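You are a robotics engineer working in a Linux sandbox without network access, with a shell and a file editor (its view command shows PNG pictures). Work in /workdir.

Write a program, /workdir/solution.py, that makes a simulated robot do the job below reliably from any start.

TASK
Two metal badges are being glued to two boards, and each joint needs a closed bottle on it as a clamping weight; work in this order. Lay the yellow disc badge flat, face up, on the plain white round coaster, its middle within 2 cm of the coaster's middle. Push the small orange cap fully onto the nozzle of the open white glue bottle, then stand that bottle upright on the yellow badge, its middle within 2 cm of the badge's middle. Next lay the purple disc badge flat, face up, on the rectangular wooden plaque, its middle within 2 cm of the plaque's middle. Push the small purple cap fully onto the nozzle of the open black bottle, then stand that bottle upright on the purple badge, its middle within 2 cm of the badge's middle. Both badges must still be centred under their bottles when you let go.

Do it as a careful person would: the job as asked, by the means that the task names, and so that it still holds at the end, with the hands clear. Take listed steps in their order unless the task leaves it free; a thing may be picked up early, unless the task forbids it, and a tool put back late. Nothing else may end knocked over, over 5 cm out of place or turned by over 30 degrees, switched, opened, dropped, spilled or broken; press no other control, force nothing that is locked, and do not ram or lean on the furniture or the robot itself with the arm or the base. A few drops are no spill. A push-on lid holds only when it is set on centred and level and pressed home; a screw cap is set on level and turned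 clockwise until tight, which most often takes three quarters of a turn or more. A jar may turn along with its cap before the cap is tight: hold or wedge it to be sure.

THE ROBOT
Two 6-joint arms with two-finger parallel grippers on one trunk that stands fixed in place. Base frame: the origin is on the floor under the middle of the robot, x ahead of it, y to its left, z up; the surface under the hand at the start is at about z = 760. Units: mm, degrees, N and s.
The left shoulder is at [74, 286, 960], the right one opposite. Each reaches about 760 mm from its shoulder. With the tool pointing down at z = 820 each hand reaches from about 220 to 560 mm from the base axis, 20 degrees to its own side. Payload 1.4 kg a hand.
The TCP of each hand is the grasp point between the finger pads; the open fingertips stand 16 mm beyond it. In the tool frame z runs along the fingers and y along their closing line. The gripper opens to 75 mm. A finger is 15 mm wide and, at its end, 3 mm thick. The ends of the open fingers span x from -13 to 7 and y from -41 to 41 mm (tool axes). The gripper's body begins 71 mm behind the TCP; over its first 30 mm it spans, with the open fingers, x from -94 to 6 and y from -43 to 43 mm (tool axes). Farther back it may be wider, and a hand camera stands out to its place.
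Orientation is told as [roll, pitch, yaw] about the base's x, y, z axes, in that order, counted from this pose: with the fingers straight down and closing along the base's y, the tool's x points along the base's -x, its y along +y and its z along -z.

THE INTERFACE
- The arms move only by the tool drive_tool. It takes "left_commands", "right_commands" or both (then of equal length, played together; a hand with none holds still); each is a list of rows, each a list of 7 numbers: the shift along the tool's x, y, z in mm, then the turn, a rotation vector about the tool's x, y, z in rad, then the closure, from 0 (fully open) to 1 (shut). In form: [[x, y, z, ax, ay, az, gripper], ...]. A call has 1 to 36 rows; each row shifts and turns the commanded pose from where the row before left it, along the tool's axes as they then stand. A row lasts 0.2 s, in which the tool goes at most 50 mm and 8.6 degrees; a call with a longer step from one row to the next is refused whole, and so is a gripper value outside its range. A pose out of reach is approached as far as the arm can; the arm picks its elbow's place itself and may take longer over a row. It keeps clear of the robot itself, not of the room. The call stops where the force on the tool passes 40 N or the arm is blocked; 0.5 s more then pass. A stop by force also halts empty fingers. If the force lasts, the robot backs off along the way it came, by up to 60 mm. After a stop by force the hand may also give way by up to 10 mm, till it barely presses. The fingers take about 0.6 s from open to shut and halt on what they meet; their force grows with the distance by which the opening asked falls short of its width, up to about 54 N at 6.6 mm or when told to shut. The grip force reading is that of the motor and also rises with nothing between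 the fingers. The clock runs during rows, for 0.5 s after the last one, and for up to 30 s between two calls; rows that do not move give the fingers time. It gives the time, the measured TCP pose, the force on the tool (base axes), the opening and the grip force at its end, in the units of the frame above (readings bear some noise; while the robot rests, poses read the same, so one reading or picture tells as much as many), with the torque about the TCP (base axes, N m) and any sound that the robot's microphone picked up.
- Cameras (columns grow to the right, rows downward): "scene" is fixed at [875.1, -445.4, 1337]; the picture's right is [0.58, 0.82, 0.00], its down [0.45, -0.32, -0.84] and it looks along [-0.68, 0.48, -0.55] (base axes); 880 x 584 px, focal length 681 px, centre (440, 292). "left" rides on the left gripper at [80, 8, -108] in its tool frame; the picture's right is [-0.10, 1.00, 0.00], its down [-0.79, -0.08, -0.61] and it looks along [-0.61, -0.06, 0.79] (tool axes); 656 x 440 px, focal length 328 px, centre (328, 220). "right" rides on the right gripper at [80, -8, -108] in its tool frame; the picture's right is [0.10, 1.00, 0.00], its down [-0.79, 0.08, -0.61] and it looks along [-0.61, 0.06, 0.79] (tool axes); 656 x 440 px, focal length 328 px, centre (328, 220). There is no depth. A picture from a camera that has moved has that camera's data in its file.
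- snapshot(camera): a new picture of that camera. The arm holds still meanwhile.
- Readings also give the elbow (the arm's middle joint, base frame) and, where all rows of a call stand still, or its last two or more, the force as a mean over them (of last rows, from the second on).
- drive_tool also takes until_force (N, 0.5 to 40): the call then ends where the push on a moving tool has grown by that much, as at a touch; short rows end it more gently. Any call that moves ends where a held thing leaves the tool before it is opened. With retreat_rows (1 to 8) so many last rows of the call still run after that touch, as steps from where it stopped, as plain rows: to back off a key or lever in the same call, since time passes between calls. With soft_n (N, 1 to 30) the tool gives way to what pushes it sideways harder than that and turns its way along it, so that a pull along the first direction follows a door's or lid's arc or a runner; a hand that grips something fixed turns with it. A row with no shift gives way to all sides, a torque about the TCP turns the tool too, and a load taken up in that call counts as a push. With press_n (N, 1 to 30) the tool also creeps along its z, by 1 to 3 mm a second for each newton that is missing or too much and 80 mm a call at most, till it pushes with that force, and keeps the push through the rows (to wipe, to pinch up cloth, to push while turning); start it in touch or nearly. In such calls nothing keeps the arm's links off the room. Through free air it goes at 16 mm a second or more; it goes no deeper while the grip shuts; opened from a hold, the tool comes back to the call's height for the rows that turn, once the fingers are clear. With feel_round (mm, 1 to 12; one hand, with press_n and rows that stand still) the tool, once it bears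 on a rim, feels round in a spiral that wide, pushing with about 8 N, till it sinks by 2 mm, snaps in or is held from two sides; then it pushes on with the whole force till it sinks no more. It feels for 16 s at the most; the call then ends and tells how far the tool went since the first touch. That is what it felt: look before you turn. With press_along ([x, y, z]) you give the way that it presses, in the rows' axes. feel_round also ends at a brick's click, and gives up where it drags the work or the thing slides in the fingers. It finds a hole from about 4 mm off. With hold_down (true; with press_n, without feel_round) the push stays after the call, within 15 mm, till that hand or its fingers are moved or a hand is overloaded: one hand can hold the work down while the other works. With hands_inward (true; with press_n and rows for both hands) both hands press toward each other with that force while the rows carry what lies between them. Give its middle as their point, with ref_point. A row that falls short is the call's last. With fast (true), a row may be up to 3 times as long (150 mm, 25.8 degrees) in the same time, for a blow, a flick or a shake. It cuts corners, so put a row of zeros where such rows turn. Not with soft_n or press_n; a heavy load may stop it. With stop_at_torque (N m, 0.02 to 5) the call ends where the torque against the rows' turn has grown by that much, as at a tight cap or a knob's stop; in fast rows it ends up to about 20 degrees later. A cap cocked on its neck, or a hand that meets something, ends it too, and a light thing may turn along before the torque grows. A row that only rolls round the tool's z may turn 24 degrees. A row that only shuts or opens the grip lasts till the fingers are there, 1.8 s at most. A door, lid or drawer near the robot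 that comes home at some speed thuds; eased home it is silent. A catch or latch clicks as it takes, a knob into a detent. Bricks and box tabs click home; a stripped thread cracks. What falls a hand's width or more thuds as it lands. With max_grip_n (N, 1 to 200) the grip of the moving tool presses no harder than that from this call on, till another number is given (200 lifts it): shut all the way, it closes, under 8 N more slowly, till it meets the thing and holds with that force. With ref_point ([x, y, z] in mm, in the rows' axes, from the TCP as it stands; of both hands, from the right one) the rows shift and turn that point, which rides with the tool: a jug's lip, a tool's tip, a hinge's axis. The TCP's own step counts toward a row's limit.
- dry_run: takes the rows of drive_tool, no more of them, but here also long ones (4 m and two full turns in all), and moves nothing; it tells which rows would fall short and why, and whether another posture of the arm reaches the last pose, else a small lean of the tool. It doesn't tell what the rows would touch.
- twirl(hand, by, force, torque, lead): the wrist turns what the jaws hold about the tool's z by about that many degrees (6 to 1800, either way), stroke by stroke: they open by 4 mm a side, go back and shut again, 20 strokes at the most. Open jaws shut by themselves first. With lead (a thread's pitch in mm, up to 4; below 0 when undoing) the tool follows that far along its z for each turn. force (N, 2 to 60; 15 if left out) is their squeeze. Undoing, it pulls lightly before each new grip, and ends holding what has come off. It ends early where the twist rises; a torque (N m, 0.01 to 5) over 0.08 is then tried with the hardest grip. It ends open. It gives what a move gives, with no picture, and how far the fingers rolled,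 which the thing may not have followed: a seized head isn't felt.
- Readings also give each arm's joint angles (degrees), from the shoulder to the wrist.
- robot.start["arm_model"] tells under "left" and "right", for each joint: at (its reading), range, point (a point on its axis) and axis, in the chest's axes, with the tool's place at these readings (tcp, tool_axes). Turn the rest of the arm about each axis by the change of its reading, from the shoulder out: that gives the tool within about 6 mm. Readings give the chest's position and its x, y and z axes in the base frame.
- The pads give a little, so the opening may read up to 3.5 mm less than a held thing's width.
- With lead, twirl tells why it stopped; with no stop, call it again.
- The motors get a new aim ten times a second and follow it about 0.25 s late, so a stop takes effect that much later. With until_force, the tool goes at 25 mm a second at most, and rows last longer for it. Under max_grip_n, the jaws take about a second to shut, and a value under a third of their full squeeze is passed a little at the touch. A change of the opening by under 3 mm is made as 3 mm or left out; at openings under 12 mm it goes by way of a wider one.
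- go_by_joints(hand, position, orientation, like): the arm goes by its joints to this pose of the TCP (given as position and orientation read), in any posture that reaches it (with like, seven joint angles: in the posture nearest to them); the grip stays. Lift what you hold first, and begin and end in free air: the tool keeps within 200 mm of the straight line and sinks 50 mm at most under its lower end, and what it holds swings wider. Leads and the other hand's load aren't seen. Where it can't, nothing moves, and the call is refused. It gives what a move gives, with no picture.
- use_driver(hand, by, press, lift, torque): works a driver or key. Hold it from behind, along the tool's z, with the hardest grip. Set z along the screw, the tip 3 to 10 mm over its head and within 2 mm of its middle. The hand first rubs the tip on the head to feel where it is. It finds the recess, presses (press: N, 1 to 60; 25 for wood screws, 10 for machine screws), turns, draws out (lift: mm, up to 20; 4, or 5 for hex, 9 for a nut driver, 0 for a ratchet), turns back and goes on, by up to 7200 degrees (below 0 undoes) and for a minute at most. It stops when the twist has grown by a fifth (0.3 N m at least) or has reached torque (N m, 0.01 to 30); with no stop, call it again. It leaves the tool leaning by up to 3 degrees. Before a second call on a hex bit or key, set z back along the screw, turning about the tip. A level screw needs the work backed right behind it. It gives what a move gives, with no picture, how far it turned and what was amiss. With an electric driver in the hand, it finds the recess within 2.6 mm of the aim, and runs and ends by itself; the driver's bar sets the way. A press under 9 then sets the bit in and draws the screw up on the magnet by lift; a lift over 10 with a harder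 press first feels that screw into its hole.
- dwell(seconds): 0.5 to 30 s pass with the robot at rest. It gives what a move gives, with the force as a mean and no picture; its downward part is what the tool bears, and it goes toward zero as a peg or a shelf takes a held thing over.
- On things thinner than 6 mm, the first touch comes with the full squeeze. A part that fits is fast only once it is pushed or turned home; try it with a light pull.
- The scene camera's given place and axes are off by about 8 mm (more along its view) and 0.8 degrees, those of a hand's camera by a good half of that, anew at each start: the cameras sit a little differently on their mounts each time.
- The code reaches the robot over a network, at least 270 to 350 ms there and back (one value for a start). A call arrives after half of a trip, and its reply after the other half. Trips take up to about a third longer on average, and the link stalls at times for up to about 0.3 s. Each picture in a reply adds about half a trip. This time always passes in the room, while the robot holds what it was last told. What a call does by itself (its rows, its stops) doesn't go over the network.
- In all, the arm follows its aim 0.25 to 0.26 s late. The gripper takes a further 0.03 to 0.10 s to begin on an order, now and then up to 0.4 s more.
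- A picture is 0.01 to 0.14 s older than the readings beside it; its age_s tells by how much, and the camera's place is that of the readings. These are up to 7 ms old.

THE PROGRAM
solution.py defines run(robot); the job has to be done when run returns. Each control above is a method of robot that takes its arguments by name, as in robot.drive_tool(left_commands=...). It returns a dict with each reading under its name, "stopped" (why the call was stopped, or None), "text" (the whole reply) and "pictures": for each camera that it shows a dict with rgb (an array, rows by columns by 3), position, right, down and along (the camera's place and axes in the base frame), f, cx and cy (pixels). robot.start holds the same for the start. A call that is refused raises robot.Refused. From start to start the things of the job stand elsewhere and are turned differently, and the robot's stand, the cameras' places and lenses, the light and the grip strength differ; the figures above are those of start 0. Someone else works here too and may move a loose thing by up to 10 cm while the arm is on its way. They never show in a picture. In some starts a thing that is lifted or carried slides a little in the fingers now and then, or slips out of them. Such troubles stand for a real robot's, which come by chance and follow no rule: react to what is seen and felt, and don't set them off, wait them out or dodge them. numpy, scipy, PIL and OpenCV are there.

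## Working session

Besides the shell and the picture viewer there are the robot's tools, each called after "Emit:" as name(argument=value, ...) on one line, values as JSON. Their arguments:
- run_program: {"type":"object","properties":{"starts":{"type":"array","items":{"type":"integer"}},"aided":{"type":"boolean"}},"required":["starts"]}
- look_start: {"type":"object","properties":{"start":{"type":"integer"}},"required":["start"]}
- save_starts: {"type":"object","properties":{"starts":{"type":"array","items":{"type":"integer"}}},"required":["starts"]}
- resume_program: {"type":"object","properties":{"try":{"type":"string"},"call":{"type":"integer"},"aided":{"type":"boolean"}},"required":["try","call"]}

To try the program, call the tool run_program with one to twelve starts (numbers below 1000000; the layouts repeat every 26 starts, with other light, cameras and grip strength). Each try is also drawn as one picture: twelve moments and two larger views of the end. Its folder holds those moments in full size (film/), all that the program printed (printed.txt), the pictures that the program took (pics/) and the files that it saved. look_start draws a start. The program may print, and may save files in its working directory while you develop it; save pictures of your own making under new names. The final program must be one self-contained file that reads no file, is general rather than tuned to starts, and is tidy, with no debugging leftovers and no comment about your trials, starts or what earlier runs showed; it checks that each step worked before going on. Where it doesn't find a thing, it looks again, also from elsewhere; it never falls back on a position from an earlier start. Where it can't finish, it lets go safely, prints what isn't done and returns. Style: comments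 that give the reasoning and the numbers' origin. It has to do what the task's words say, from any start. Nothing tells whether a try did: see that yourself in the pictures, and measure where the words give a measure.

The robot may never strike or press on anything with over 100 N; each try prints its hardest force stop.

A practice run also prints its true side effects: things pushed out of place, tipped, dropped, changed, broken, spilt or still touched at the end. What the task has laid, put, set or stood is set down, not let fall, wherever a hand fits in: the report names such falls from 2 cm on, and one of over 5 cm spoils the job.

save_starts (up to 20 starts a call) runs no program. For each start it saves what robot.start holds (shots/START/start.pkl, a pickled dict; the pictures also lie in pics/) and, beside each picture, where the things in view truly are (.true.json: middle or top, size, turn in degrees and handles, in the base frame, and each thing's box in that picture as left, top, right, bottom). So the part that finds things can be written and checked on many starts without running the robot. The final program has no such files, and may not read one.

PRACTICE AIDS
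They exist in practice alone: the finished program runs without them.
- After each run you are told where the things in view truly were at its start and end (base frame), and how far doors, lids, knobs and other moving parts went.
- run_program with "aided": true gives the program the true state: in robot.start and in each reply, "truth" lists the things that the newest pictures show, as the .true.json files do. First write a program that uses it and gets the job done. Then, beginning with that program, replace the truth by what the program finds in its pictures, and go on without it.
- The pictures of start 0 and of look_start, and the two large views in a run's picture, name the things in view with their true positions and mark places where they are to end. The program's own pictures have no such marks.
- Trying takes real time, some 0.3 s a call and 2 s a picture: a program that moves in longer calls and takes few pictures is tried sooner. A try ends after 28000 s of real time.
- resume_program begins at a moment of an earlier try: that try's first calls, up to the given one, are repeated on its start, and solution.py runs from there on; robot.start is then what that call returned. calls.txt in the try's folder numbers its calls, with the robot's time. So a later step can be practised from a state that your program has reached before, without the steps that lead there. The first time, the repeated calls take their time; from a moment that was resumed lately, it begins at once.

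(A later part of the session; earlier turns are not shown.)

```bash
cd /workdir && python3 t_events.py 13 | cut -c1-220; python3 t_slide.py 13 | cut -c1-220; python3 replay.py 13:10 | grep -E "HELD|Setback|iverg|ended" | sed -E 's/ err \[[^]]*\] .* HELD/ HELD/' | cut -c1-220
```

```text
runs/013_start10
  heard 45 snap
  heard 117 snap
runs/013_start9
  heard 41 snap
  heard 110 snap
013_start10 orange cap call 34 rows 22 slid (tool) [ 3.  8. -1.] (base) [-1.  8.  1.] hand went [ 91. 253. 145.] now [398. 252. 941.] tilt 0 -> 1 w 15.1 grip 38.3  
013_start9 purple cap call 101 rows 23 slid (tool) [-7. 10. -5.] (base) [ 3. 12.  6.] hand went [ 107. -282.  139.] now [ 452. -203.  939.] tilt 0 -> 2 w 15.1 grip 34.9  
 12 LOOK left take HELD err [ 6.4 -0.7 -0.1] tilt true 0 est 0.2 fit [-0.6 -0.5 -0.2] sup 0.84 seen 0.68 slid False total 0.0
 15 LOOK left <genexpr>/set_down/see HELD err [ 7.9 -2.1  0.4] tilt true 1 est 0.5 fit [-0.6 -0.2 -0.1] sup 1.00 seen 0.68 slid False total 0.0
 17 LOOK left <genexpr>/set_down HELD err [ 8.3 -1.9 -0.5] tilt true 1 est 0.3 fit [-0.8 -0.2  0.3] sup 1.00 seen 0.70 slid False total 0.0
 32 LOOK left take HELD err [ 9.9 -1.9 -2.5] tilt true 0 est 0.5 fit [-1.4  0.4  1. ] sup 1.00 seen 0.43 slid False total 0.0
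 35 LOOK left push_on/see HELD err [ 8.4 -1.8  0.4] tilt true 1 est 2.5 fit [-0.5 -1.9  0.7] sup 1.00 seen 0.43 slid False total 0.0
 37 LOOK left push_on/see HELD err [10.6 -1.8 -0.5] tilt true 2 est 2.9 fit [-0.6  1.1  1.5] sup 0.92 seen 0.44 slid False total 0.0
 43 LOOK left push_on HELD err [ 9.6 -2.5  0. ] tilt true 1 est 2.9 fit [-0.5 -1.7  0.7] sup 1.00 seen 0.43 slid False total 0.0
 61 LOOK left take HELD err [10.7 -2.3  0.1] tilt true 1 est 0.9 fit [ 0.2  0.4 -0.4] sup 0.79 seen 0.75 slid False total 0.0
 64 LOOK left <genexpr>/set_down/see HELD err [10.6 -2.7  0.7] tilt true 0 est 0.4 fit [ 0.1  0.3 -0.3] sup 0.86 seen 0.75 slid False total 0.0
 66 LOOK left <genexpr>/set_down HELD err [10.7 -2.5  0.8] tilt true 0 est 0.8 fit [-0.1  0.3 -0.2] sup 0.83 seen 0.75 slid False total 0.0
 68 LOOK left <genexpr>/set_down HELD err [10.7 -3.2  0.1] tilt true 0 est 0.7 fit [ 0.   0.3 -0.3] sup 0.83 seen 0.75 slid False total 0.0
 84 LOOK right take HELD err [11.3 -2.   0.1] tilt true 0 est 0.5 fit [-0.3 -0.4 -0.4] sup 1.00 seen 0.70 slid False total 0.0
 87 LOOK right <genexpr>/set_down/see HELD err [10.4 -2.4 -0.9] tilt true 1 est 0.5 fit [-0.4 -0.   0.1] sup 1.00 seen 0.70 slid False total 0.0
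 89 LOOK right <genexpr>/set_down HELD err [ 9.8 -2.4 -0.4] tilt true 1 est 0.1 fit [-0.5 -0.3  0.1] sup 1.00 seen 0.70 slid False total 0.0
105 LOOK right take HELD err [11.3 -2.5 -0.4] tilt true 0 est 2.1 fit [-0.7  1.8  0.4] sup 0.96 seen 0.50 slid False total 0.0
108 LOOK right push_on/see HELD err [ 6.9 -2.7 -0.4] tilt true 2 est 0.6 fit [-0.9  1.4  0.4] sup 0.96 seen 0.49 slid False total 0.0
110 LOOK right push_on/see HELD err [ 6.6 -2.4 -0.6] tilt true 2 est 0.1 fit [-1.   1.6  0.6] sup 0.96 seen 0.49 slid False total 0.0
115 LOOK right push_on HELD err [ 6.6 -2.8 -0.6] tilt true 2 est 0.5 fit [-0.8  2.1  0.8] sup 0.88 seen 0.51 slid False total 0.0
132 LOOK right take HELD err [ 7.9 -1.8 -0.1] tilt true 1 est 1.2 fit [ 0.5  0.8 -0.2] sup 0.79 seen 0.74 slid False total 0.0
135 LOOK right <genexpr>/set_down/see HELD err [ 7.8 -2.6 -0.3] tilt true 1 est 0.3 fit [0.9 0.  0.2] sup 0.75 seen 0.74 slid False total 0.0
137 LOOK right <genexpr>/set_down HELD err [ 7.8 -2.1 -0.7] tilt true 0 est 0.3 fit [ 0.8 -0.1  0.2] sup 0.77 seen 0.74 slid False total 0.0
139 LOOK right <genexpr>/set_down HELD err [ 7.5 -3.  -0.8] tilt true 0 est 0.4 fit [ 0.7 -0.1  0.3] sup 0.78 seen 0.74 slid False total 0.0
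```

View /workdir/runs/013_start10/film.png

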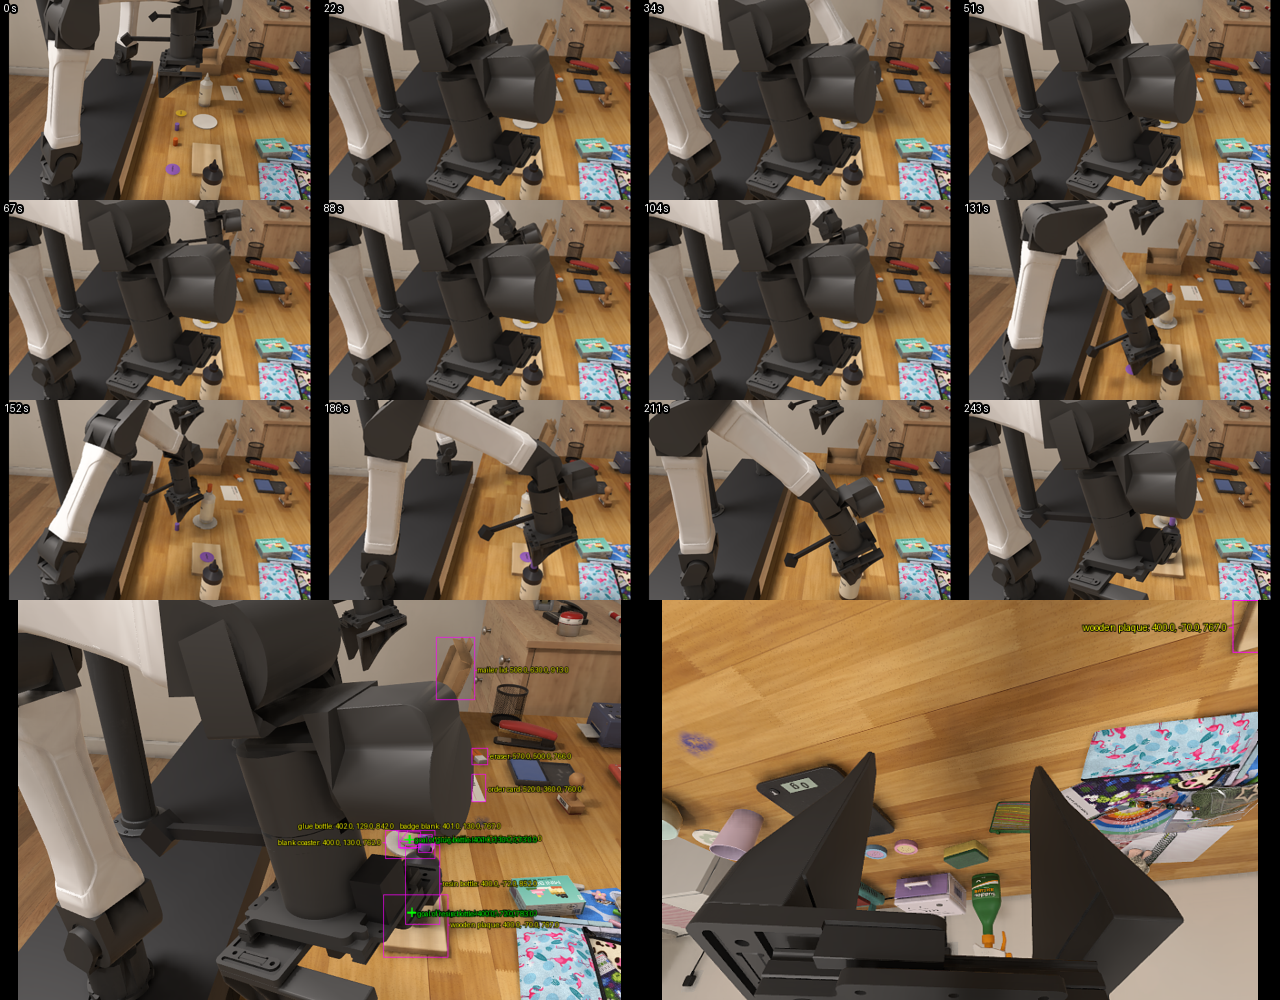

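Emit:
run_program(starts=[14,15,16,17,18,19,20,21,22,23,24,25], aided=true)

```text
start 14: the program ran to its end; ended at 234 s after 142 calls; force stops 0; side effects: none; picture: runs/014_start14/film.png
truly, at the start (base frame, mm): badge blank middle [410.0, 220.0, 763.0], turned -90.0 degrees; blank coaster middle [500.0, 180.0, 762.0], turned -90.0 degrees; glue bottle middle [500.0, 300.0, 832.0], turned -90.0 degrees; badge blank middle [400.0, -70.0, 763.0], turned -90.0 degrees; wooden plaque middle [500.0, -20.0, 767.0], turned -90.0 degrees; resin bottle middle [500.0, -160.0, 832.0], turned -90.0 degrees; resin bottle cap middle [400.0, 120.0, 773.0], turned -90.0 degrees; glue bottle cap middle [400.0, 40.0, 773.0], turned -90.0 degrees
truly, at the end (base frame, mm): badge blank middle [501.0, 179.0, 767.0], turned -80.0 degrees; blank coaster middle [500.0, 180.0, 762.0], turned -90.0 degrees; glue bottle middle [503.0, 179.0, 842.0], turned -105.0 degrees; wooden plaque middle [500.0, -20.0, 767.0], turned -90.0 degrees; resin bottle middle [503.0, -17.0, 852.0], turned -75.0 degrees; glue bottle cap middle [503.0, 179.0, 905.0], turned -68.0 degrees; order card middle [620.0, 410.0, 760.0], turned -86.0 degrees
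truly, parts that move: flamingo pencil pouch zip slider slides from 0 (shut) to 209 (open) mm: 0 at the start, 0 to 0 on the way, 0 at the end; flamingo pencil pouch flap turns from 0 (shut) to 40 (open) degrees: -0 at the start, -0 to -0 on the way, -0 at the end; mailer lid turns from 0 (shut) to 115 (open) degrees: 105 at the start, 105 to 105 on the way, 105 at the end
Bringing the yellow badge to the coaster.
Bringing the orange cap to the white bottle.
Bringing the white bottle to the yellow badge.
Bringing the purple badge to the plaque.
Bringing the purple cap to the black bottle.
Bringing the black bottle to the purple badge.
Done: both badges are centred on their boards, each under its closed bottle.

start 15: the program ran to its end; ended at 249 s after 149 calls; force stops 0; side effects: none; picture: runs/014_start15/film.png
truly, at the start (base frame, mm): badge blank middle [410.0, 170.0, 763.0], turned -90.0 degrees; blank coaster middle [500.0, 130.0, 762.0], turned -90.0 degrees; glue bottle middle [500.0, 250.0, 832.0], turned -90.0 degrees; badge blank middle [400.0, -120.0, 763.0], turned -90.0 degrees; wooden plaque middle [500.0, -70.0, 767.0], turned -90.0 degrees; resin bottle middle [500.0, -210.0, 832.0], turned -90.0 degrees; resin bottle cap middle [400.0, 70.0, 773.0], turned -90.0 degrees; glue bottle cap middle [400.0, -10.0, 773.0], turned -90.0 degrees
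truly, at the end (base frame, mm): badge blank middle [501.0, 129.0, 767.0], turned -91.0 degrees; blank coaster middle [500.0, 130.0, 762.0], turned -90.0 degrees; glue bottle middle [501.0, 129.0, 842.0], turned -104.0 degrees; badge blank middle [499.0, -71.0, 777.0], turned -90.0 degrees; wooden plaque middle [500.0, -70.0, 767.0], turned -90.0 degrees; resin bottle middle [499.0, -71.0, 852.0], turned -74.0 degrees; glue bottle cap middle [501.0, 129.0, 905.0], turned -69.0 degrees; resin bottle cap middle [499.0, -71.0, 916.0], turned -109.0 degrees; order card middle [620.0, 360.0, 760.0], turned -86.0 degrees
truly, parts that move: flamingo pencil pouch zip slider slides from 0 (shut) to 209 (open) mm: 0 at the start, 0 to 0 on the way, 0 at the end; flamingo pencil pouch flap turns from 0 (shut) to 40 (open) degrees: -0 at the start, -0 to -0 on the way, -0 at the end; mailer lid turns from 0 (shut) to 115 (open) degrees: 105 at the start, 105 to 105 on the way, 105 at the end
Bringing the yellow badge to the coaster.
Bringing the orange cap to the white bottle.
Bringing the white bottle to the yellow badge.
Bringing the purple badge to the plaque.
Bringing the purple cap to the black bottle.
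Bringing the black bottle to the purple badge.
Done: both badges are centred on their boards, each under its closed bottle.

start 16: the program ran to its end; ended at 217 s after 139 calls; force stops 0; side effects: none; picture: runs/014_start16/film.png
truly, at the start (base frame, mm): badge blank middle [410.0, 220.0, 763.0], turned -90.0 degrees; blank coaster middle [500.0, 180.0, 762.0], turned -90.0 degrees; glue bottle middle [500.0, 300.0, 832.0], turned -90.0 degrees; badge blank middle [400.0, -70.0, 763.0], turned -90.0 degrees; wooden plaque middle [500.0, -20.0, 767.0], turned -90.0 degrees; resin bottle middle [500.0, -160.0, 832.0], turned -90.0 degrees; resin bottle cap middle [400.0, 120.0, 773.0], turned -90.0 degrees; glue bottle cap middle [400.0, 40.0, 773.0], turned -90.0 degrees
truly, at the end (base frame, mm): badge blank middle [501.0, 179.0, 767.0], turned -81.0 degrees; blank coaster middle [500.0, 180.0, 762.0], turned -90.0 degrees; glue bottle middle [503.0, 179.0, 842.0], turned -105.0 degrees; wooden plaque middle [500.0, -20.0, 767.0], turned -90.0 degrees; resin bottle middle [499.0, -19.0, 852.0], turned -75.0 degrees; glue bottle cap middle [503.0, 179.0, 905.0], turned -68.0 degrees; order card middle [620.0, 410.0, 760.0], turned -86.0 degrees; resin bottle cap middle [499.0, -19.0, 916.0], turned -109.0 degrees
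truly, parts that move: flamingo pencil pouch zip slider slides from 0 (shut) to 209 (open) mm: 0 at the start, 0 to 0 on the way, 0 at the end; flamingo pencil pouch flap turns from 0 (shut) to 40 (open) degrees: -0 at the start, -0 to -0 on the way, -0 at the end; mailer lid turns from 0 (shut) to 115 (open) degrees: 105 at the start, 105 to 105 on the way, 105 at the end
Bringing the yellow badge to the coaster.
Bringing the orange cap to the white bottle.
Bringing the white bottle to the yellow badge.
Bringing the purple badge to the plaque.
Bringing the purple cap to the black bottle.
Bringing the black bottle to the purple badge.
Done: both badges are centred on their boards, each under its closed bottle.

start 17: the program ran to its end; ended at 233 s after 145 calls; force stops 0; side effects: none; picture: runs/014_start17/film.png
truly, at the start (base frame, mm): badge blank middle [410.0, 120.0, 763.0], turned -90.0 degrees; blank coaster middle [500.0, 80.0, 762.0], turned -90.0 degrees; glue bottle middle [500.0, 200.0, 832.0], turned -90.0 degrees; badge blank middle [400.0, -170.0, 763.0], turned -90.0 degrees; wooden plaque middle [500.0, -120.0, 767.0], turned -90.0 degrees; resin bottle middle [500.0, -260.0, 832.0], turned -90.0 degrees; glue bottle cap middle [400.0, -60.0, 773.0], turned -90.0 degrees; resin bottle cap middle [400.0, 20.0, 773.0], turned -90.0 degrees; mailer box middle [500.0, 580.0, 790.0], turned -90.0 degrees; mailer lid middle [608.0, 580.0, 913.0], turned to 105.0 degrees (shut 0.0, open 115.0)
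truly, at the end (base frame, mm): badge blank middle [501.0, 80.0, 767.0], turned -89.0 degrees; blank coaster middle [500.0, 80.0, 762.0], turned -90.0 degrees; glue bottle middle [502.0, 79.0, 842.0], turned -103.0 degrees; badge blank middle [500.0, -120.0, 777.0], turned -88.0 degrees; wooden plaque middle [500.0, -120.0, 767.0], turned -90.0 degrees; resin bottle middle [500.0, -119.0, 852.0], turned -73.0 degrees; resin bottle cap middle [500.0, -119.0, 916.0], turned -110.0 degrees; glue bottle cap middle [502.0, 79.0, 905.0], turned -70.0 degrees; order card middle [620.0, 310.0, 760.0], turned -86.0 degrees
truly, parts that move: mailer lid turns from 0 (shut) to 115 (open) degrees: 105 at the start, 105 to 105 on the way, 105 at the end; flamingo pencil pouch zip slider slides from 0 (shut) to 209 (open) mm: 0 at the start, 0 to 0 on the way, 0 at the end; flamingo pencil pouch flap turns from 0 (shut) to 40 (open) degrees: -0 at the start, -0 to -0 on the way, -0 at the end
Bringing the yellow badge to the coaster.
Bringing the orange cap to the white bottle.
Bringing the white bottle to the yellow badge.
Bringing the purple badge to the plaque.
Bringing the purple cap to the black bottle.
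Bringing the black bottle to the purple badge.
Done: both badges are centred on their boards, each under its closed bottle.

start 18: the program ran to its end; ended at 224 s after 143 calls; force stops 0; side effects: none; picture: runs/014_start18/film.png
truly, at the start (base frame, mm): badge blank middle [360.0, 170.0, 763.0], turned -90.0 degrees; blank coaster middle [450.0, 130.0, 762.0], turned -90.0 degrees; glue bottle middle [450.0, 250.0, 832.0], turned -90.0 degrees; badge blank middle [350.0, -120.0, 763.0], turned -90.0 degrees; wooden plaque middle [450.0, -70.0, 767.0], turned -90.0 degrees; resin bottle middle [450.0, -210.0, 832.0], turned -90.0 degrees; resin bottle cap middle [350.0, 70.0, 773.0], turned -90.0 degrees; glue bottle cap middle [350.0, -10.0, 773.0], turned -90.0 degrees; order card middle [570.0, 360.0, 760.0], turned -86.0 degrees
truly, at the end (base frame, mm): badge blank middle [450.0, 129.0, 767.0], turned -90.0 degrees; blank coaster middle [450.0, 130.0, 762.0], turned -90.0 degrees; glue bottle middle [451.0, 129.0, 842.0], turned -106.0 degrees; badge blank middle [450.0, -70.0, 777.0], turned -91.0 degrees; wooden plaque middle [450.0, -70.0, 767.0], turned -90.0 degrees; resin bottle middle [451.0, -69.0, 852.0], turned -72.0 degrees; glue bottle cap middle [451.0, 129.0, 905.0], turned -66.0 degrees; mailer lid middle [558.0, 630.0, 913.0], turned to 105.0 degrees (shut 0.0, open 115.0); mailer box middle [450.0, 630.0, 790.0], turned -90.0 degrees; resin bottle cap middle [451.0, -69.0, 916.0], turned -98.0 degrees; order card middle [570.0, 360.0, 760.0], turned -86.0 degrees
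truly, parts that move: flamingo pencil pouch zip slider slides from 0 (shut) to 209 (open) mm: 0 at the start, 0 to 0 on the way, 0 at the end; flamingo pencil pouch flap turns from 0 (shut) to 40 (open) degrees: -0 at the start, -0 to -0 on the way, -0 at the end; mailer lid turns from 0 (shut) to 115 (open) degrees: 105 at the start, 105 to 105 on the way, 105 at the end
Bringing the yellow badge to the coaster.
Bringing the orange cap to the white bottle.
Bringing the white bottle to the yellow badge.
Bringing the purple badge to the plaque.
Bringing the purple cap to the black bottle.
Bringing the black bottle to the purple badge.
Done: both badges are centred on their boards, each under its closed bottle.

start 19: the program ran to its end; ended at 229 s after 144 calls; force stops 0; side effects: none; picture: runs/014_start19/film.png
truly, at the start (base frame, mm): badge blank middle [410.0, 170.0, 763.0], turned -90.0 degrees; blank coaster middle [500.0, 130.0, 762.0], turned -90.0 degrees; glue bottle middle [500.0, 250.0, 832.0], turned -90.0 degrees; badge blank middle [400.0, -120.0, 763.0], turned -90.0 degrees; wooden plaque middle [500.0, -70.0, 767.0], turned -90.0 degrees; resin bottle middle [500.0, -210.0, 832.0], turned -90.0 degrees; glue bottle cap middle [400.0, -10.0, 773.0], turned -90.0 degrees; resin bottle cap middle [400.0, 70.0, 773.0], turned -90.0 degrees; mailer box middle [500.0, 630.0, 790.0], turned -90.0 degrees; mailer lid middle [608.0, 630.0, 913.0], turned to 105.0 degrees (shut 0.0, open 115.0)
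truly, at the end (base frame, mm): badge blank middle [500.0, 129.0, 767.0], turned -90.0 degrees; blank coaster middle [500.0, 130.0, 762.0], turned -90.0 degrees; glue bottle middle [501.0, 127.0, 842.0], turned -105.0 degrees; badge blank middle [501.0, -69.0, 777.0], turned -90.0 degrees; wooden plaque middle [500.0, -70.0, 767.0], turned -90.0 degrees; resin bottle middle [502.0, -68.0, 852.0], turned -74.0 degrees; glue bottle cap middle [501.0, 127.0, 905.0], turned -69.0 degrees; resin bottle cap middle [502.0, -68.0, 916.0], turned -97.0 degrees; order card middle [620.0, 360.0, 760.0], turned -86.0 degrees
truly, parts that move: mailer lid turns from 0 (shut) to 115 (open) degrees: 105 at the start, 105 to 105 on the way, 105 at the end; flamingo pencil pouch zip slider slides from 0 (shut) to 209 (open) mm: 0 at the start, 0 to 0 on the way, 0 at the end; flamingo pencil pouch flap turns from 0 (shut) to 40 (open) degrees: -0 at the start, -0 to -0 on the way, -0 at the end
Bringing the yellow badge to the coaster.
Bringing the orange cap to the white bottle.
Bringing the white bottle to the yellow badge.
Bringing the purple badge to the plaque.
Bringing the purple cap to the black bottle.
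Bringing the black bottle to the purple badge.
Done: both badges are centred on their boards, each under its closed bottle.

start 20: the program ran to its end; ended at 248 s after 151 calls; force stops 0; side effects: none; picture: runs/014_start20/film.png
truly, at the start (base frame, mm): badge blank middle [360.0, 170.0, 763.0], turned -90.0 degrees; blank coaster middle [450.0, 130.0, 762.0], turned -90.0 degrees; glue bottle middle [450.0, 250.0, 832.0], turned -90.0 degrees; badge blank middle [350.0, -120.0, 763.0], turned -90.0 degrees; wooden plaque middle [450.0, -70.0, 767.0], turned -90.0 degrees; resin bottle middle [450.0, -210.0, 832.0], turned -90.0 degrees; resin bottle cap middle [350.0, 70.0, 773.0], turned -90.0 degrees; glue bottle cap middle [350.0, -10.0, 773.0], turned -90.0 degrees; order card middle [570.0, 360.0, 760.0], turned -86.0 degrees
truly, at the end (base frame, mm): badge blank middle [451.0, 130.0, 767.0], turned -73.0 degrees; blank coaster middle [450.0, 130.0, 762.0], turned -90.0 degrees; glue bottle middle [453.0, 130.0, 842.0], turned -107.0 degrees; badge blank middle [452.0, -70.0, 777.0], turned -92.0 degrees; wooden plaque middle [450.0, -70.0, 767.0], turned -90.0 degrees; resin bottle middle [453.0, -69.0, 852.0], turned -72.0 degrees; glue bottle cap middle [453.0, 130.0, 905.0], turned -66.0 degrees; mailer box middle [450.0, 630.0, 790.0], turned -90.0 degrees; order card middle [570.0, 360.0, 760.0], turned -86.0 degrees; resin bottle cap middle [453.0, -69.0, 916.0], turned -99.0 degrees
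truly, parts that move: flamingo pencil pouch zip slider slides from 0 (shut) to 209 (open) mm: 0 at the start, 0 to 0 on the way, 0 at the end; flamingo pencil pouch flap turns from 0 (shut) to 40 (open) degrees: -0 at the start, -0 to -0 on the way, -0 at the end; mailer lid turns from 0 (shut) to 115 (open) degrees: 105 at the start, 105 to 105 on the way, 105 at the end
Bringing the yellow badge to the coaster.
Setback: the yellow badge has been moved.
Bringing the yellow badge to the coaster.
Bringing the orange cap to the white bottle.
Bringing the white bottle to the yellow badge.
Bringing the purple badge to the plaque.
Bringing the purple cap to the black bottle.
Bringing the black bottle to the purple badge.
Done: both badges are centred on their boards, each under its closed bottle.

start 21: the program ran to its end; ended at 229 s after 146 calls; force stops 0; side effects: none; picture: runs/014_start21/film.png
truly, at the start (base frame, mm): badge blank middle [410.0, 220.0, 763.0], turned -90.0 degrees; blank coaster middle [500.0, 180.0, 762.0], turned -90.0 degrees; glue bottle middle [500.0, 300.0, 832.0], turned -90.0 degrees; badge blank middle [400.0, -70.0, 763.0], turned -90.0 degrees; wooden plaque middle [500.0, -20.0, 767.0], turned -90.0 degrees; resin bottle middle [500.0, -160.0, 832.0], turned -90.0 degrees; resin bottle cap middle [400.0, 120.0, 773.0], turned -90.0 degrees; glue bottle cap middle [400.0, 40.0, 773.0], turned -90.0 degrees
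truly, at the end (base frame, mm): badge blank middle [501.0, 179.0, 767.0], turned -80.0 degrees; blank coaster middle [500.0, 180.0, 762.0], turned -90.0 degrees; glue bottle middle [503.0, 178.0, 842.0], turned -106.0 degrees; wooden plaque middle [500.0, -20.0, 767.0], turned -90.0 degrees; resin bottle middle [503.0, -19.0, 852.0], turned -75.0 degrees; glue bottle cap middle [503.0, 178.0, 905.0], turned -69.0 degrees; mailer box middle [500.0, 680.0, 790.0], turned -90.0 degrees; order card middle [620.0, 410.0, 760.0], turned -86.0 degrees; mailer lid middle [608.0, 680.0, 913.0], turned to 105.0 degrees (shut 0.0, open 115.0); resin bottle cap middle [503.0, -19.0, 916.0], turned -108.0 degrees
truly, parts that move: flamingo pencil pouch zip slider slides from 0 (shut) to 209 (open) mm: 0 at the start, 0 to 0 on the way, 0 at the end; flamingo pencil pouch flap turns from 0 (shut) to 40 (open) degrees: -0 at the start, -0 to -0 on the way, -0 at the end; mailer lid turns from 0 (shut) to 115 (open) degrees: 105 at the start, 105 to 105 on the way, 105 at the end
Bringing the yellow badge to the coaster.
Bringing the orange cap to the white bottle.
Bringing the white bottle to the yellow badge.
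Bringing the purple badge to the plaque.
Bringing the purple cap to the black bottle.
Bringing the black bottle to the purple badge.
Done: both badges are centred on their boards, each under its closed bottle.

start 22: the program ran to its end; ended at 240 s after 148 calls; force stops 0; side effects: none; picture: runs/014_start22/film.png
truly, at the start (base frame, mm): badge blank middle [360.0, 270.0, 763.0], turned -90.0 degrees; blank coaster middle [450.0, 230.0, 762.0], turned -90.0 degrees; glue bottle middle [450.0, 350.0, 832.0], turned -90.0 degrees; badge blank middle [350.0, -20.0, 763.0], turned -90.0 degrees; wooden plaque middle [450.0, 30.0, 767.0], turned -90.0 degrees; resin bottle middle [450.0, -110.0, 832.0], turned -90.0 degrees; resin bottle cap middle [350.0, 170.0, 773.0], turned -90.0 degrees; glue bottle cap middle [350.0, 90.0, 773.0], turned -90.0 degrees; flamingo pencil pouch flap middle [640.0, -78.0, 773.0], turned to -0.0 degrees (shut 0.0, open 40.0); gem painting kit middle [717.0, -139.0, 770.0], turned -90.0 degrees; mesh zip pouch flap middle [783.0, -278.0, 765.0], turned to -0.0 degrees (shut 0.0, open 40.0); mesh zip pouch middle [784.0, -276.0, 763.0], turned -90.0 degrees; order card middle [570.0, 460.0, 760.0], turned -86.0 degrees; satin pouch middle [761.0, -120.0, 762.0], turned -90.0 degrees; mesh zip pouch zip slider middle [803.0, -375.0, 768.0], slid to 0.0 (shut 0.0, open 181.0); postal scale middle [610.0, -660.0, 769.0], turned -90.0 degrees
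truly, at the end (base frame, mm): badge blank middle [451.0, 230.0, 767.0], turned -71.0 degrees; blank coaster middle [450.0, 230.0, 762.0], turned -90.0 degrees; glue bottle middle [452.0, 230.0, 842.0], turned -108.0 degrees; badge blank middle [452.0, 30.0, 777.0], turned -83.0 degrees; wooden plaque middle [450.0, 30.0, 767.0], turned -90.0 degrees; resin bottle middle [452.0, 30.0, 852.0], turned -79.0 degrees; glue bottle cap middle [452.0, 230.0, 905.0], turned -64.0 degrees; order card middle [570.0, 460.0, 760.0], turned -86.0 degrees; resin bottle cap middle [452.0, 30.0, 916.0], turned -111.0 degrees; mailer lid middle [558.0, 730.0, 913.0], turned to 105.0 degrees (shut 0.0, open 115.0); mailer box middle [450.0, 730.0, 790.0], turned -90.0 degrees
truly, parts that move: flamingo pencil pouch flap turns from 0 (shut) to 40 (open) degrees: -0 at the start, -0 to -0 on the way, -0 at the end; mesh zip pouch flap turns from 0 (shut) to 40 (open) degrees: -0 at the start, -0 to -0 on the way, -0 at the end; mesh zip pouch zip slider slides from 0 (shut) to 181 (open) mm: 0 at the start, 0 to 0 on the way, 0 at the end; flamingo pencil pouch zip slider slides from 0 (shut) to 209 (open) mm: 0 at the start, 0 to 0 on the way, 0 at the end; mailer lid turns from 0 (shut) to 115 (open) degrees: 105 at the start, 105 to 105 on the way, 105 at the end
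Bringing the yellow badge to the coaster.
Bringing the orange cap to the white bottle.
Bringing the white bottle to the yellow badge.
Bringing the purple badge to the plaque.
Bringing the purple cap to the black bottle.
Bringing the black bottle to the purple badge.
Done: both badges are centred on their boards, each under its closed bottle.

start 23: the program ran to its end; ended at 225 s after 143 calls; force stops 0; side effects: none; picture: runs/014_start23/film.png
truly, at the start (base frame, mm): badge blank middle [360.0, 220.0, 763.0], turned -90.0 degrees; blank coaster middle [450.0, 180.0, 762.0], turned -90.0 degrees; glue bottle middle [450.0, 300.0, 832.0], turned -90.0 degrees; badge blank middle [350.0, -70.0, 763.0], turned -90.0 degrees; wooden plaque middle [450.0, -20.0, 767.0], turned -90.0 degrees; resin bottle middle [450.0, -160.0, 832.0], turned -90.0 degrees; glue bottle cap middle [350.0, 40.0, 773.0], turned -90.0 degrees; resin bottle cap middle [350.0, 120.0, 773.0], turned -90.0 degrees; order card middle [570.0, 410.0, 760.0], turned -86.0 degrees
truly, at the end (base frame, mm): badge blank middle [451.0, 178.0, 767.0], turned -80.0 degrees; blank coaster middle [450.0, 180.0, 762.0], turned -90.0 degrees; glue bottle middle [454.0, 178.0, 842.0], turned -107.0 degrees; wooden plaque middle [450.0, -20.0, 767.0], turned -90.0 degrees; resin bottle middle [451.0, -19.0, 852.0], turned -74.0 degrees; glue bottle cap middle [454.0, 178.0, 905.0], turned -65.0 degrees; order card middle [570.0, 410.0, 760.0], turned -86.0 degrees; resin bottle cap middle [451.0, -18.0, 916.0], turned -88.0 degrees
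truly, parts that move: flamingo pencil pouch zip slider slides from 0 (shut) to 209 (open) mm: 0 at the start, 0 to 0 on the way, 0 at the end; flamingo pencil pouch flap turns from 0 (shut) to 40 (open) degrees: -0 at the start, -0 to -0 on the way, -0 at the end; mailer lid turns from 0 (shut) to 115 (open) degrees: 105 at the start, 105 to 105 on the way, 105 at the end
Bringing the yellow badge to the coaster.
Bringing the orange cap to the white bottle.
Bringing the white bottle to the yellow badge.
Bringing the purple badge to the plaque.
Bringing the purple cap to the black bottle.
Bringing the black bottle to the purple badge.
Done: both badges are centred on their boards, each under its closed bottle.

start 24: the program ran to its end; ended at 223 s after 146 calls; force stops 0; side effects: none; picture: runs/014_start24/film.png
truly, at the start (base frame, mm): badge blank middle [310.0, 120.0, 763.0], turned -90.0 degrees; blank coaster middle [400.0, 80.0, 762.0], turned -90.0 degrees; glue bottle middle [400.0, 200.0, 832.0], turned -90.0 degrees; badge blank middle [300.0, -170.0, 763.0], turned -90.0 degrees; wooden plaque middle [400.0, -120.0, 767.0], turned -90.0 degrees; resin bottle middle [400.0, -260.0, 832.0], turned -90.0 degrees; glue bottle cap middle [300.0, -60.0, 773.0], turned -90.0 degrees; resin bottle cap middle [300.0, 20.0, 773.0], turned -90.0 degrees; order card middle [520.0, 310.0, 760.0], turned -86.0 degrees; toy brick box middle [609.0, -52.0, 775.0], turned -170.0 degrees; flamingo pencil pouch flap middle [590.0, -228.0, 773.0], turned to -0.0 degrees (shut 0.0, open 40.0)
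truly, at the end (base frame, mm): badge blank middle [404.0, 78.0, 767.0], turned -87.0 degrees; blank coaster middle [400.0, 80.0, 762.0], turned -90.0 degrees; glue bottle middle [407.0, 76.0, 842.0], turned -105.0 degrees; badge blank middle [402.0, -119.0, 777.0], turned -91.0 degrees; wooden plaque middle [400.0, -120.0, 767.0], turned -90.0 degrees; resin bottle middle [402.0, -117.0, 852.0], turned -70.0 degrees; mailer lid middle [508.0, 580.0, 913.0], turned to 105.0 degrees (shut 0.0, open 115.0); mailer box middle [400.0, 580.0, 790.0], turned -90.0 degrees; resin bottle cap middle [402.0, -117.0, 916.0], turned -92.0 degrees; order card middle [520.0, 310.0, 760.0], turned -86.0 degrees; glue bottle cap middle [407.0, 75.0, 905.0], turned -65.0 degrees; eraser middle [570.0, 450.0, 766.0], turned -70.0 degrees; flamingo pencil pouch flap middle [590.0, -228.0, 773.0], turned to -0.0 degrees (shut 0.0, open 40.0)
truly, parts that move: flamingo pencil pouch flap turns from 0 (shut) to 40 (open) degrees: -0 at the start, -0 to -0 on the way, -0 at the end; flamingo pencil pouch zip slider slides from 0 (shut) to 209 (open) mm: 0 at the start, 0 to 0 on the way, 0 at the end; mailer lid turns from 0 (shut) to 115 (open) degrees: 105 at the start, 105 to 105 on the way, 105 at the end
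Bringing the yellow badge to the coaster.
Bringing the orange cap to the white bottle.
Bringing the white bottle to the yellow badge.
Bringing the purple badge to the plaque.
Bringing the purple cap to the black bottle.
Bringing the black bottle to the purple badge.
Done: both badges are centred on their boards, each under its closed bottle.

start 25: the program ran to its end; ended at 249 s after 157 calls; force stops 0; side effects: none; picture: runs/014_start25/film.png
truly, at the start (base frame, mm): badge blank middle [360.0, 270.0, 763.0], turned -90.0 degrees; blank coaster middle [450.0, 230.0, 762.0], turned -90.0 degrees; glue bottle middle [450.0, 350.0, 832.0], turned -90.0 degrees; badge blank middle [350.0, -20.0, 763.0], turned -90.0 degrees; wooden plaque middle [450.0, 30.0, 767.0], turned -90.0 degrees; resin bottle middle [450.0, -110.0, 832.0], turned -90.0 degrees; resin bottle cap middle [350.0, 170.0, 773.0], turned -90.0 degrees; glue bottle cap middle [350.0, 90.0, 773.0], turned -90.0 degrees; order card middle [570.0, 460.0, 760.0], turned -86.0 degrees; flamingo pencil pouch flap middle [640.0, -78.0, 773.0], turned to -0.0 degrees (shut 0.0, open 40.0)
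truly, at the end (base frame, mm): blank coaster middle [450.0, 230.0, 762.0], turned -90.0 degrees; glue bottle middle [451.0, 229.0, 842.0], turned -107.0 degrees; badge blank middle [451.0, 31.0, 777.0], turned -82.0 degrees; wooden plaque middle [450.0, 30.0, 767.0], turned -90.0 degrees; resin bottle middle [452.0, 30.0, 852.0], turned -78.0 degrees; glue bottle cap middle [451.0, 229.0, 905.0], turned -65.0 degrees; resin bottle cap middle [452.0, 31.0, 916.0], turned -111.0 degrees
truly, parts that move: flamingo pencil pouch flap turns from 0 (shut) to 40 (open) degrees: -0 at the start, -0 to -0 on the way, -0 at the end; flamingo pencil pouch zip slider slides from 0 (shut) to 209 (open) mm: 0 at the start, 0 to 0 on the way, 0 at the end; mailer lid turns from 0 (shut) to 115 (open) degrees: 105 at the start, 105 to 105 on the way, 105 at the end
Bringing the yellow badge to the coaster.
Bringing the orange cap to the white bottle.
Bringing the white bottle to the yellow badge.
Bringing the purple badge to the plaque.
Bringing the purple cap to the black bottle.
Bringing the black bottle to the purple badge.
Done: both badges are centred on their boards, each under its closed bottle.
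```

```bash
cd /workdir; python3 t_events.py 14 | grep -v snap | cut -c1-220; python3 t_slide.py 14 | cut -c1-220
```

```text
runs/014_start14
runs/014_start15
runs/014_start16
runs/014_start17
runs/014_start18
runs/014_start19
runs/014_start20
  yellow badge: calls 2->3 t=8 [360. 170. 763.] -> [309. 123. 763.] tilt 0 hands [346. 170. 826.] [ 288. -410. 1020.]
runs/014_start21
runs/014_start22
runs/014_start23
runs/014_start24
runs/014_start25
014_start16 purple cap call 100 rows 23 slid (tool) [-5.  6. -4.] (base) [1. 7. 5.] hand went [  96. -284.  142.] now [ 494. -158.  943.] tilt 0 -> 1 w 15.0 grip 34.8  
014_start17 purple cap call 104 rows 24 slid (tool) [-5. 16. -1.] (base) [ 4. 16.  3.] hand went [ 107. -284.  143.] now [ 499. -251.  939.] tilt 0 -> 2 w 15.4 grip 33.5  
014_start19 orange cap call 34 rows 23 slid (tool) [-3. -6. -3.] (base) [ 1. -6.  4.] hand went [ 98. 260. 144.] now [496. 246. 942.] tilt 0 -> 1 w 15.1 grip 35.7  
014_start20 orange cap call 40 rows 23 slid (tool) [ -5. -12.  -1.] (base) [  3. -13.   3.] hand went [104. 269. 145.] now [446. 249. 941.] tilt 0 -> 1 w 15.1 grip 38.3  
014_start21 purple cap call 104 rows 23 slid (tool) [-4.  5. -4.] (base) [0. 6. 5.] hand went [  98. -280.  143.] now [ 497. -158.  941.] tilt 0 -> 1 w 15.2 grip 35.1  
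014_start23 orange cap call 34 rows 22 slid (tool) [ 3.  9. -2.] (base) [-3.  9.  1.] hand went [ 96. 250. 147.] now [450. 300. 942.] tilt 0 -> 1 w 15.2 grip 32.9  
014_start24 purple cap call 104 rows 22 slid (tool) [-2. -6. -5.] (base) [ 2. -5.  5.] hand went [  92. -279.  144.] now [ 396. -262.  943.] tilt 0 -> 2 w 15.2 grip 33.8  
014_start25 orange cap call 35 rows 22 slid (tool) [ 6.  9. -1.] (base) [-7.  8.  1.] hand went [101. 248. 142.] now [450. 350. 937.] tilt 0 -> 1 w 15.0 grip 36.4  
014_start25 purple cap call 112 rows 21 slid (tool) [-5.  6. -2.] (base) [1. 7. 4.] hand went [ 101. -279.  143.] now [ 446. -104.  941.] tilt 1 -> 2 w 15.0 grip 36.4  
```

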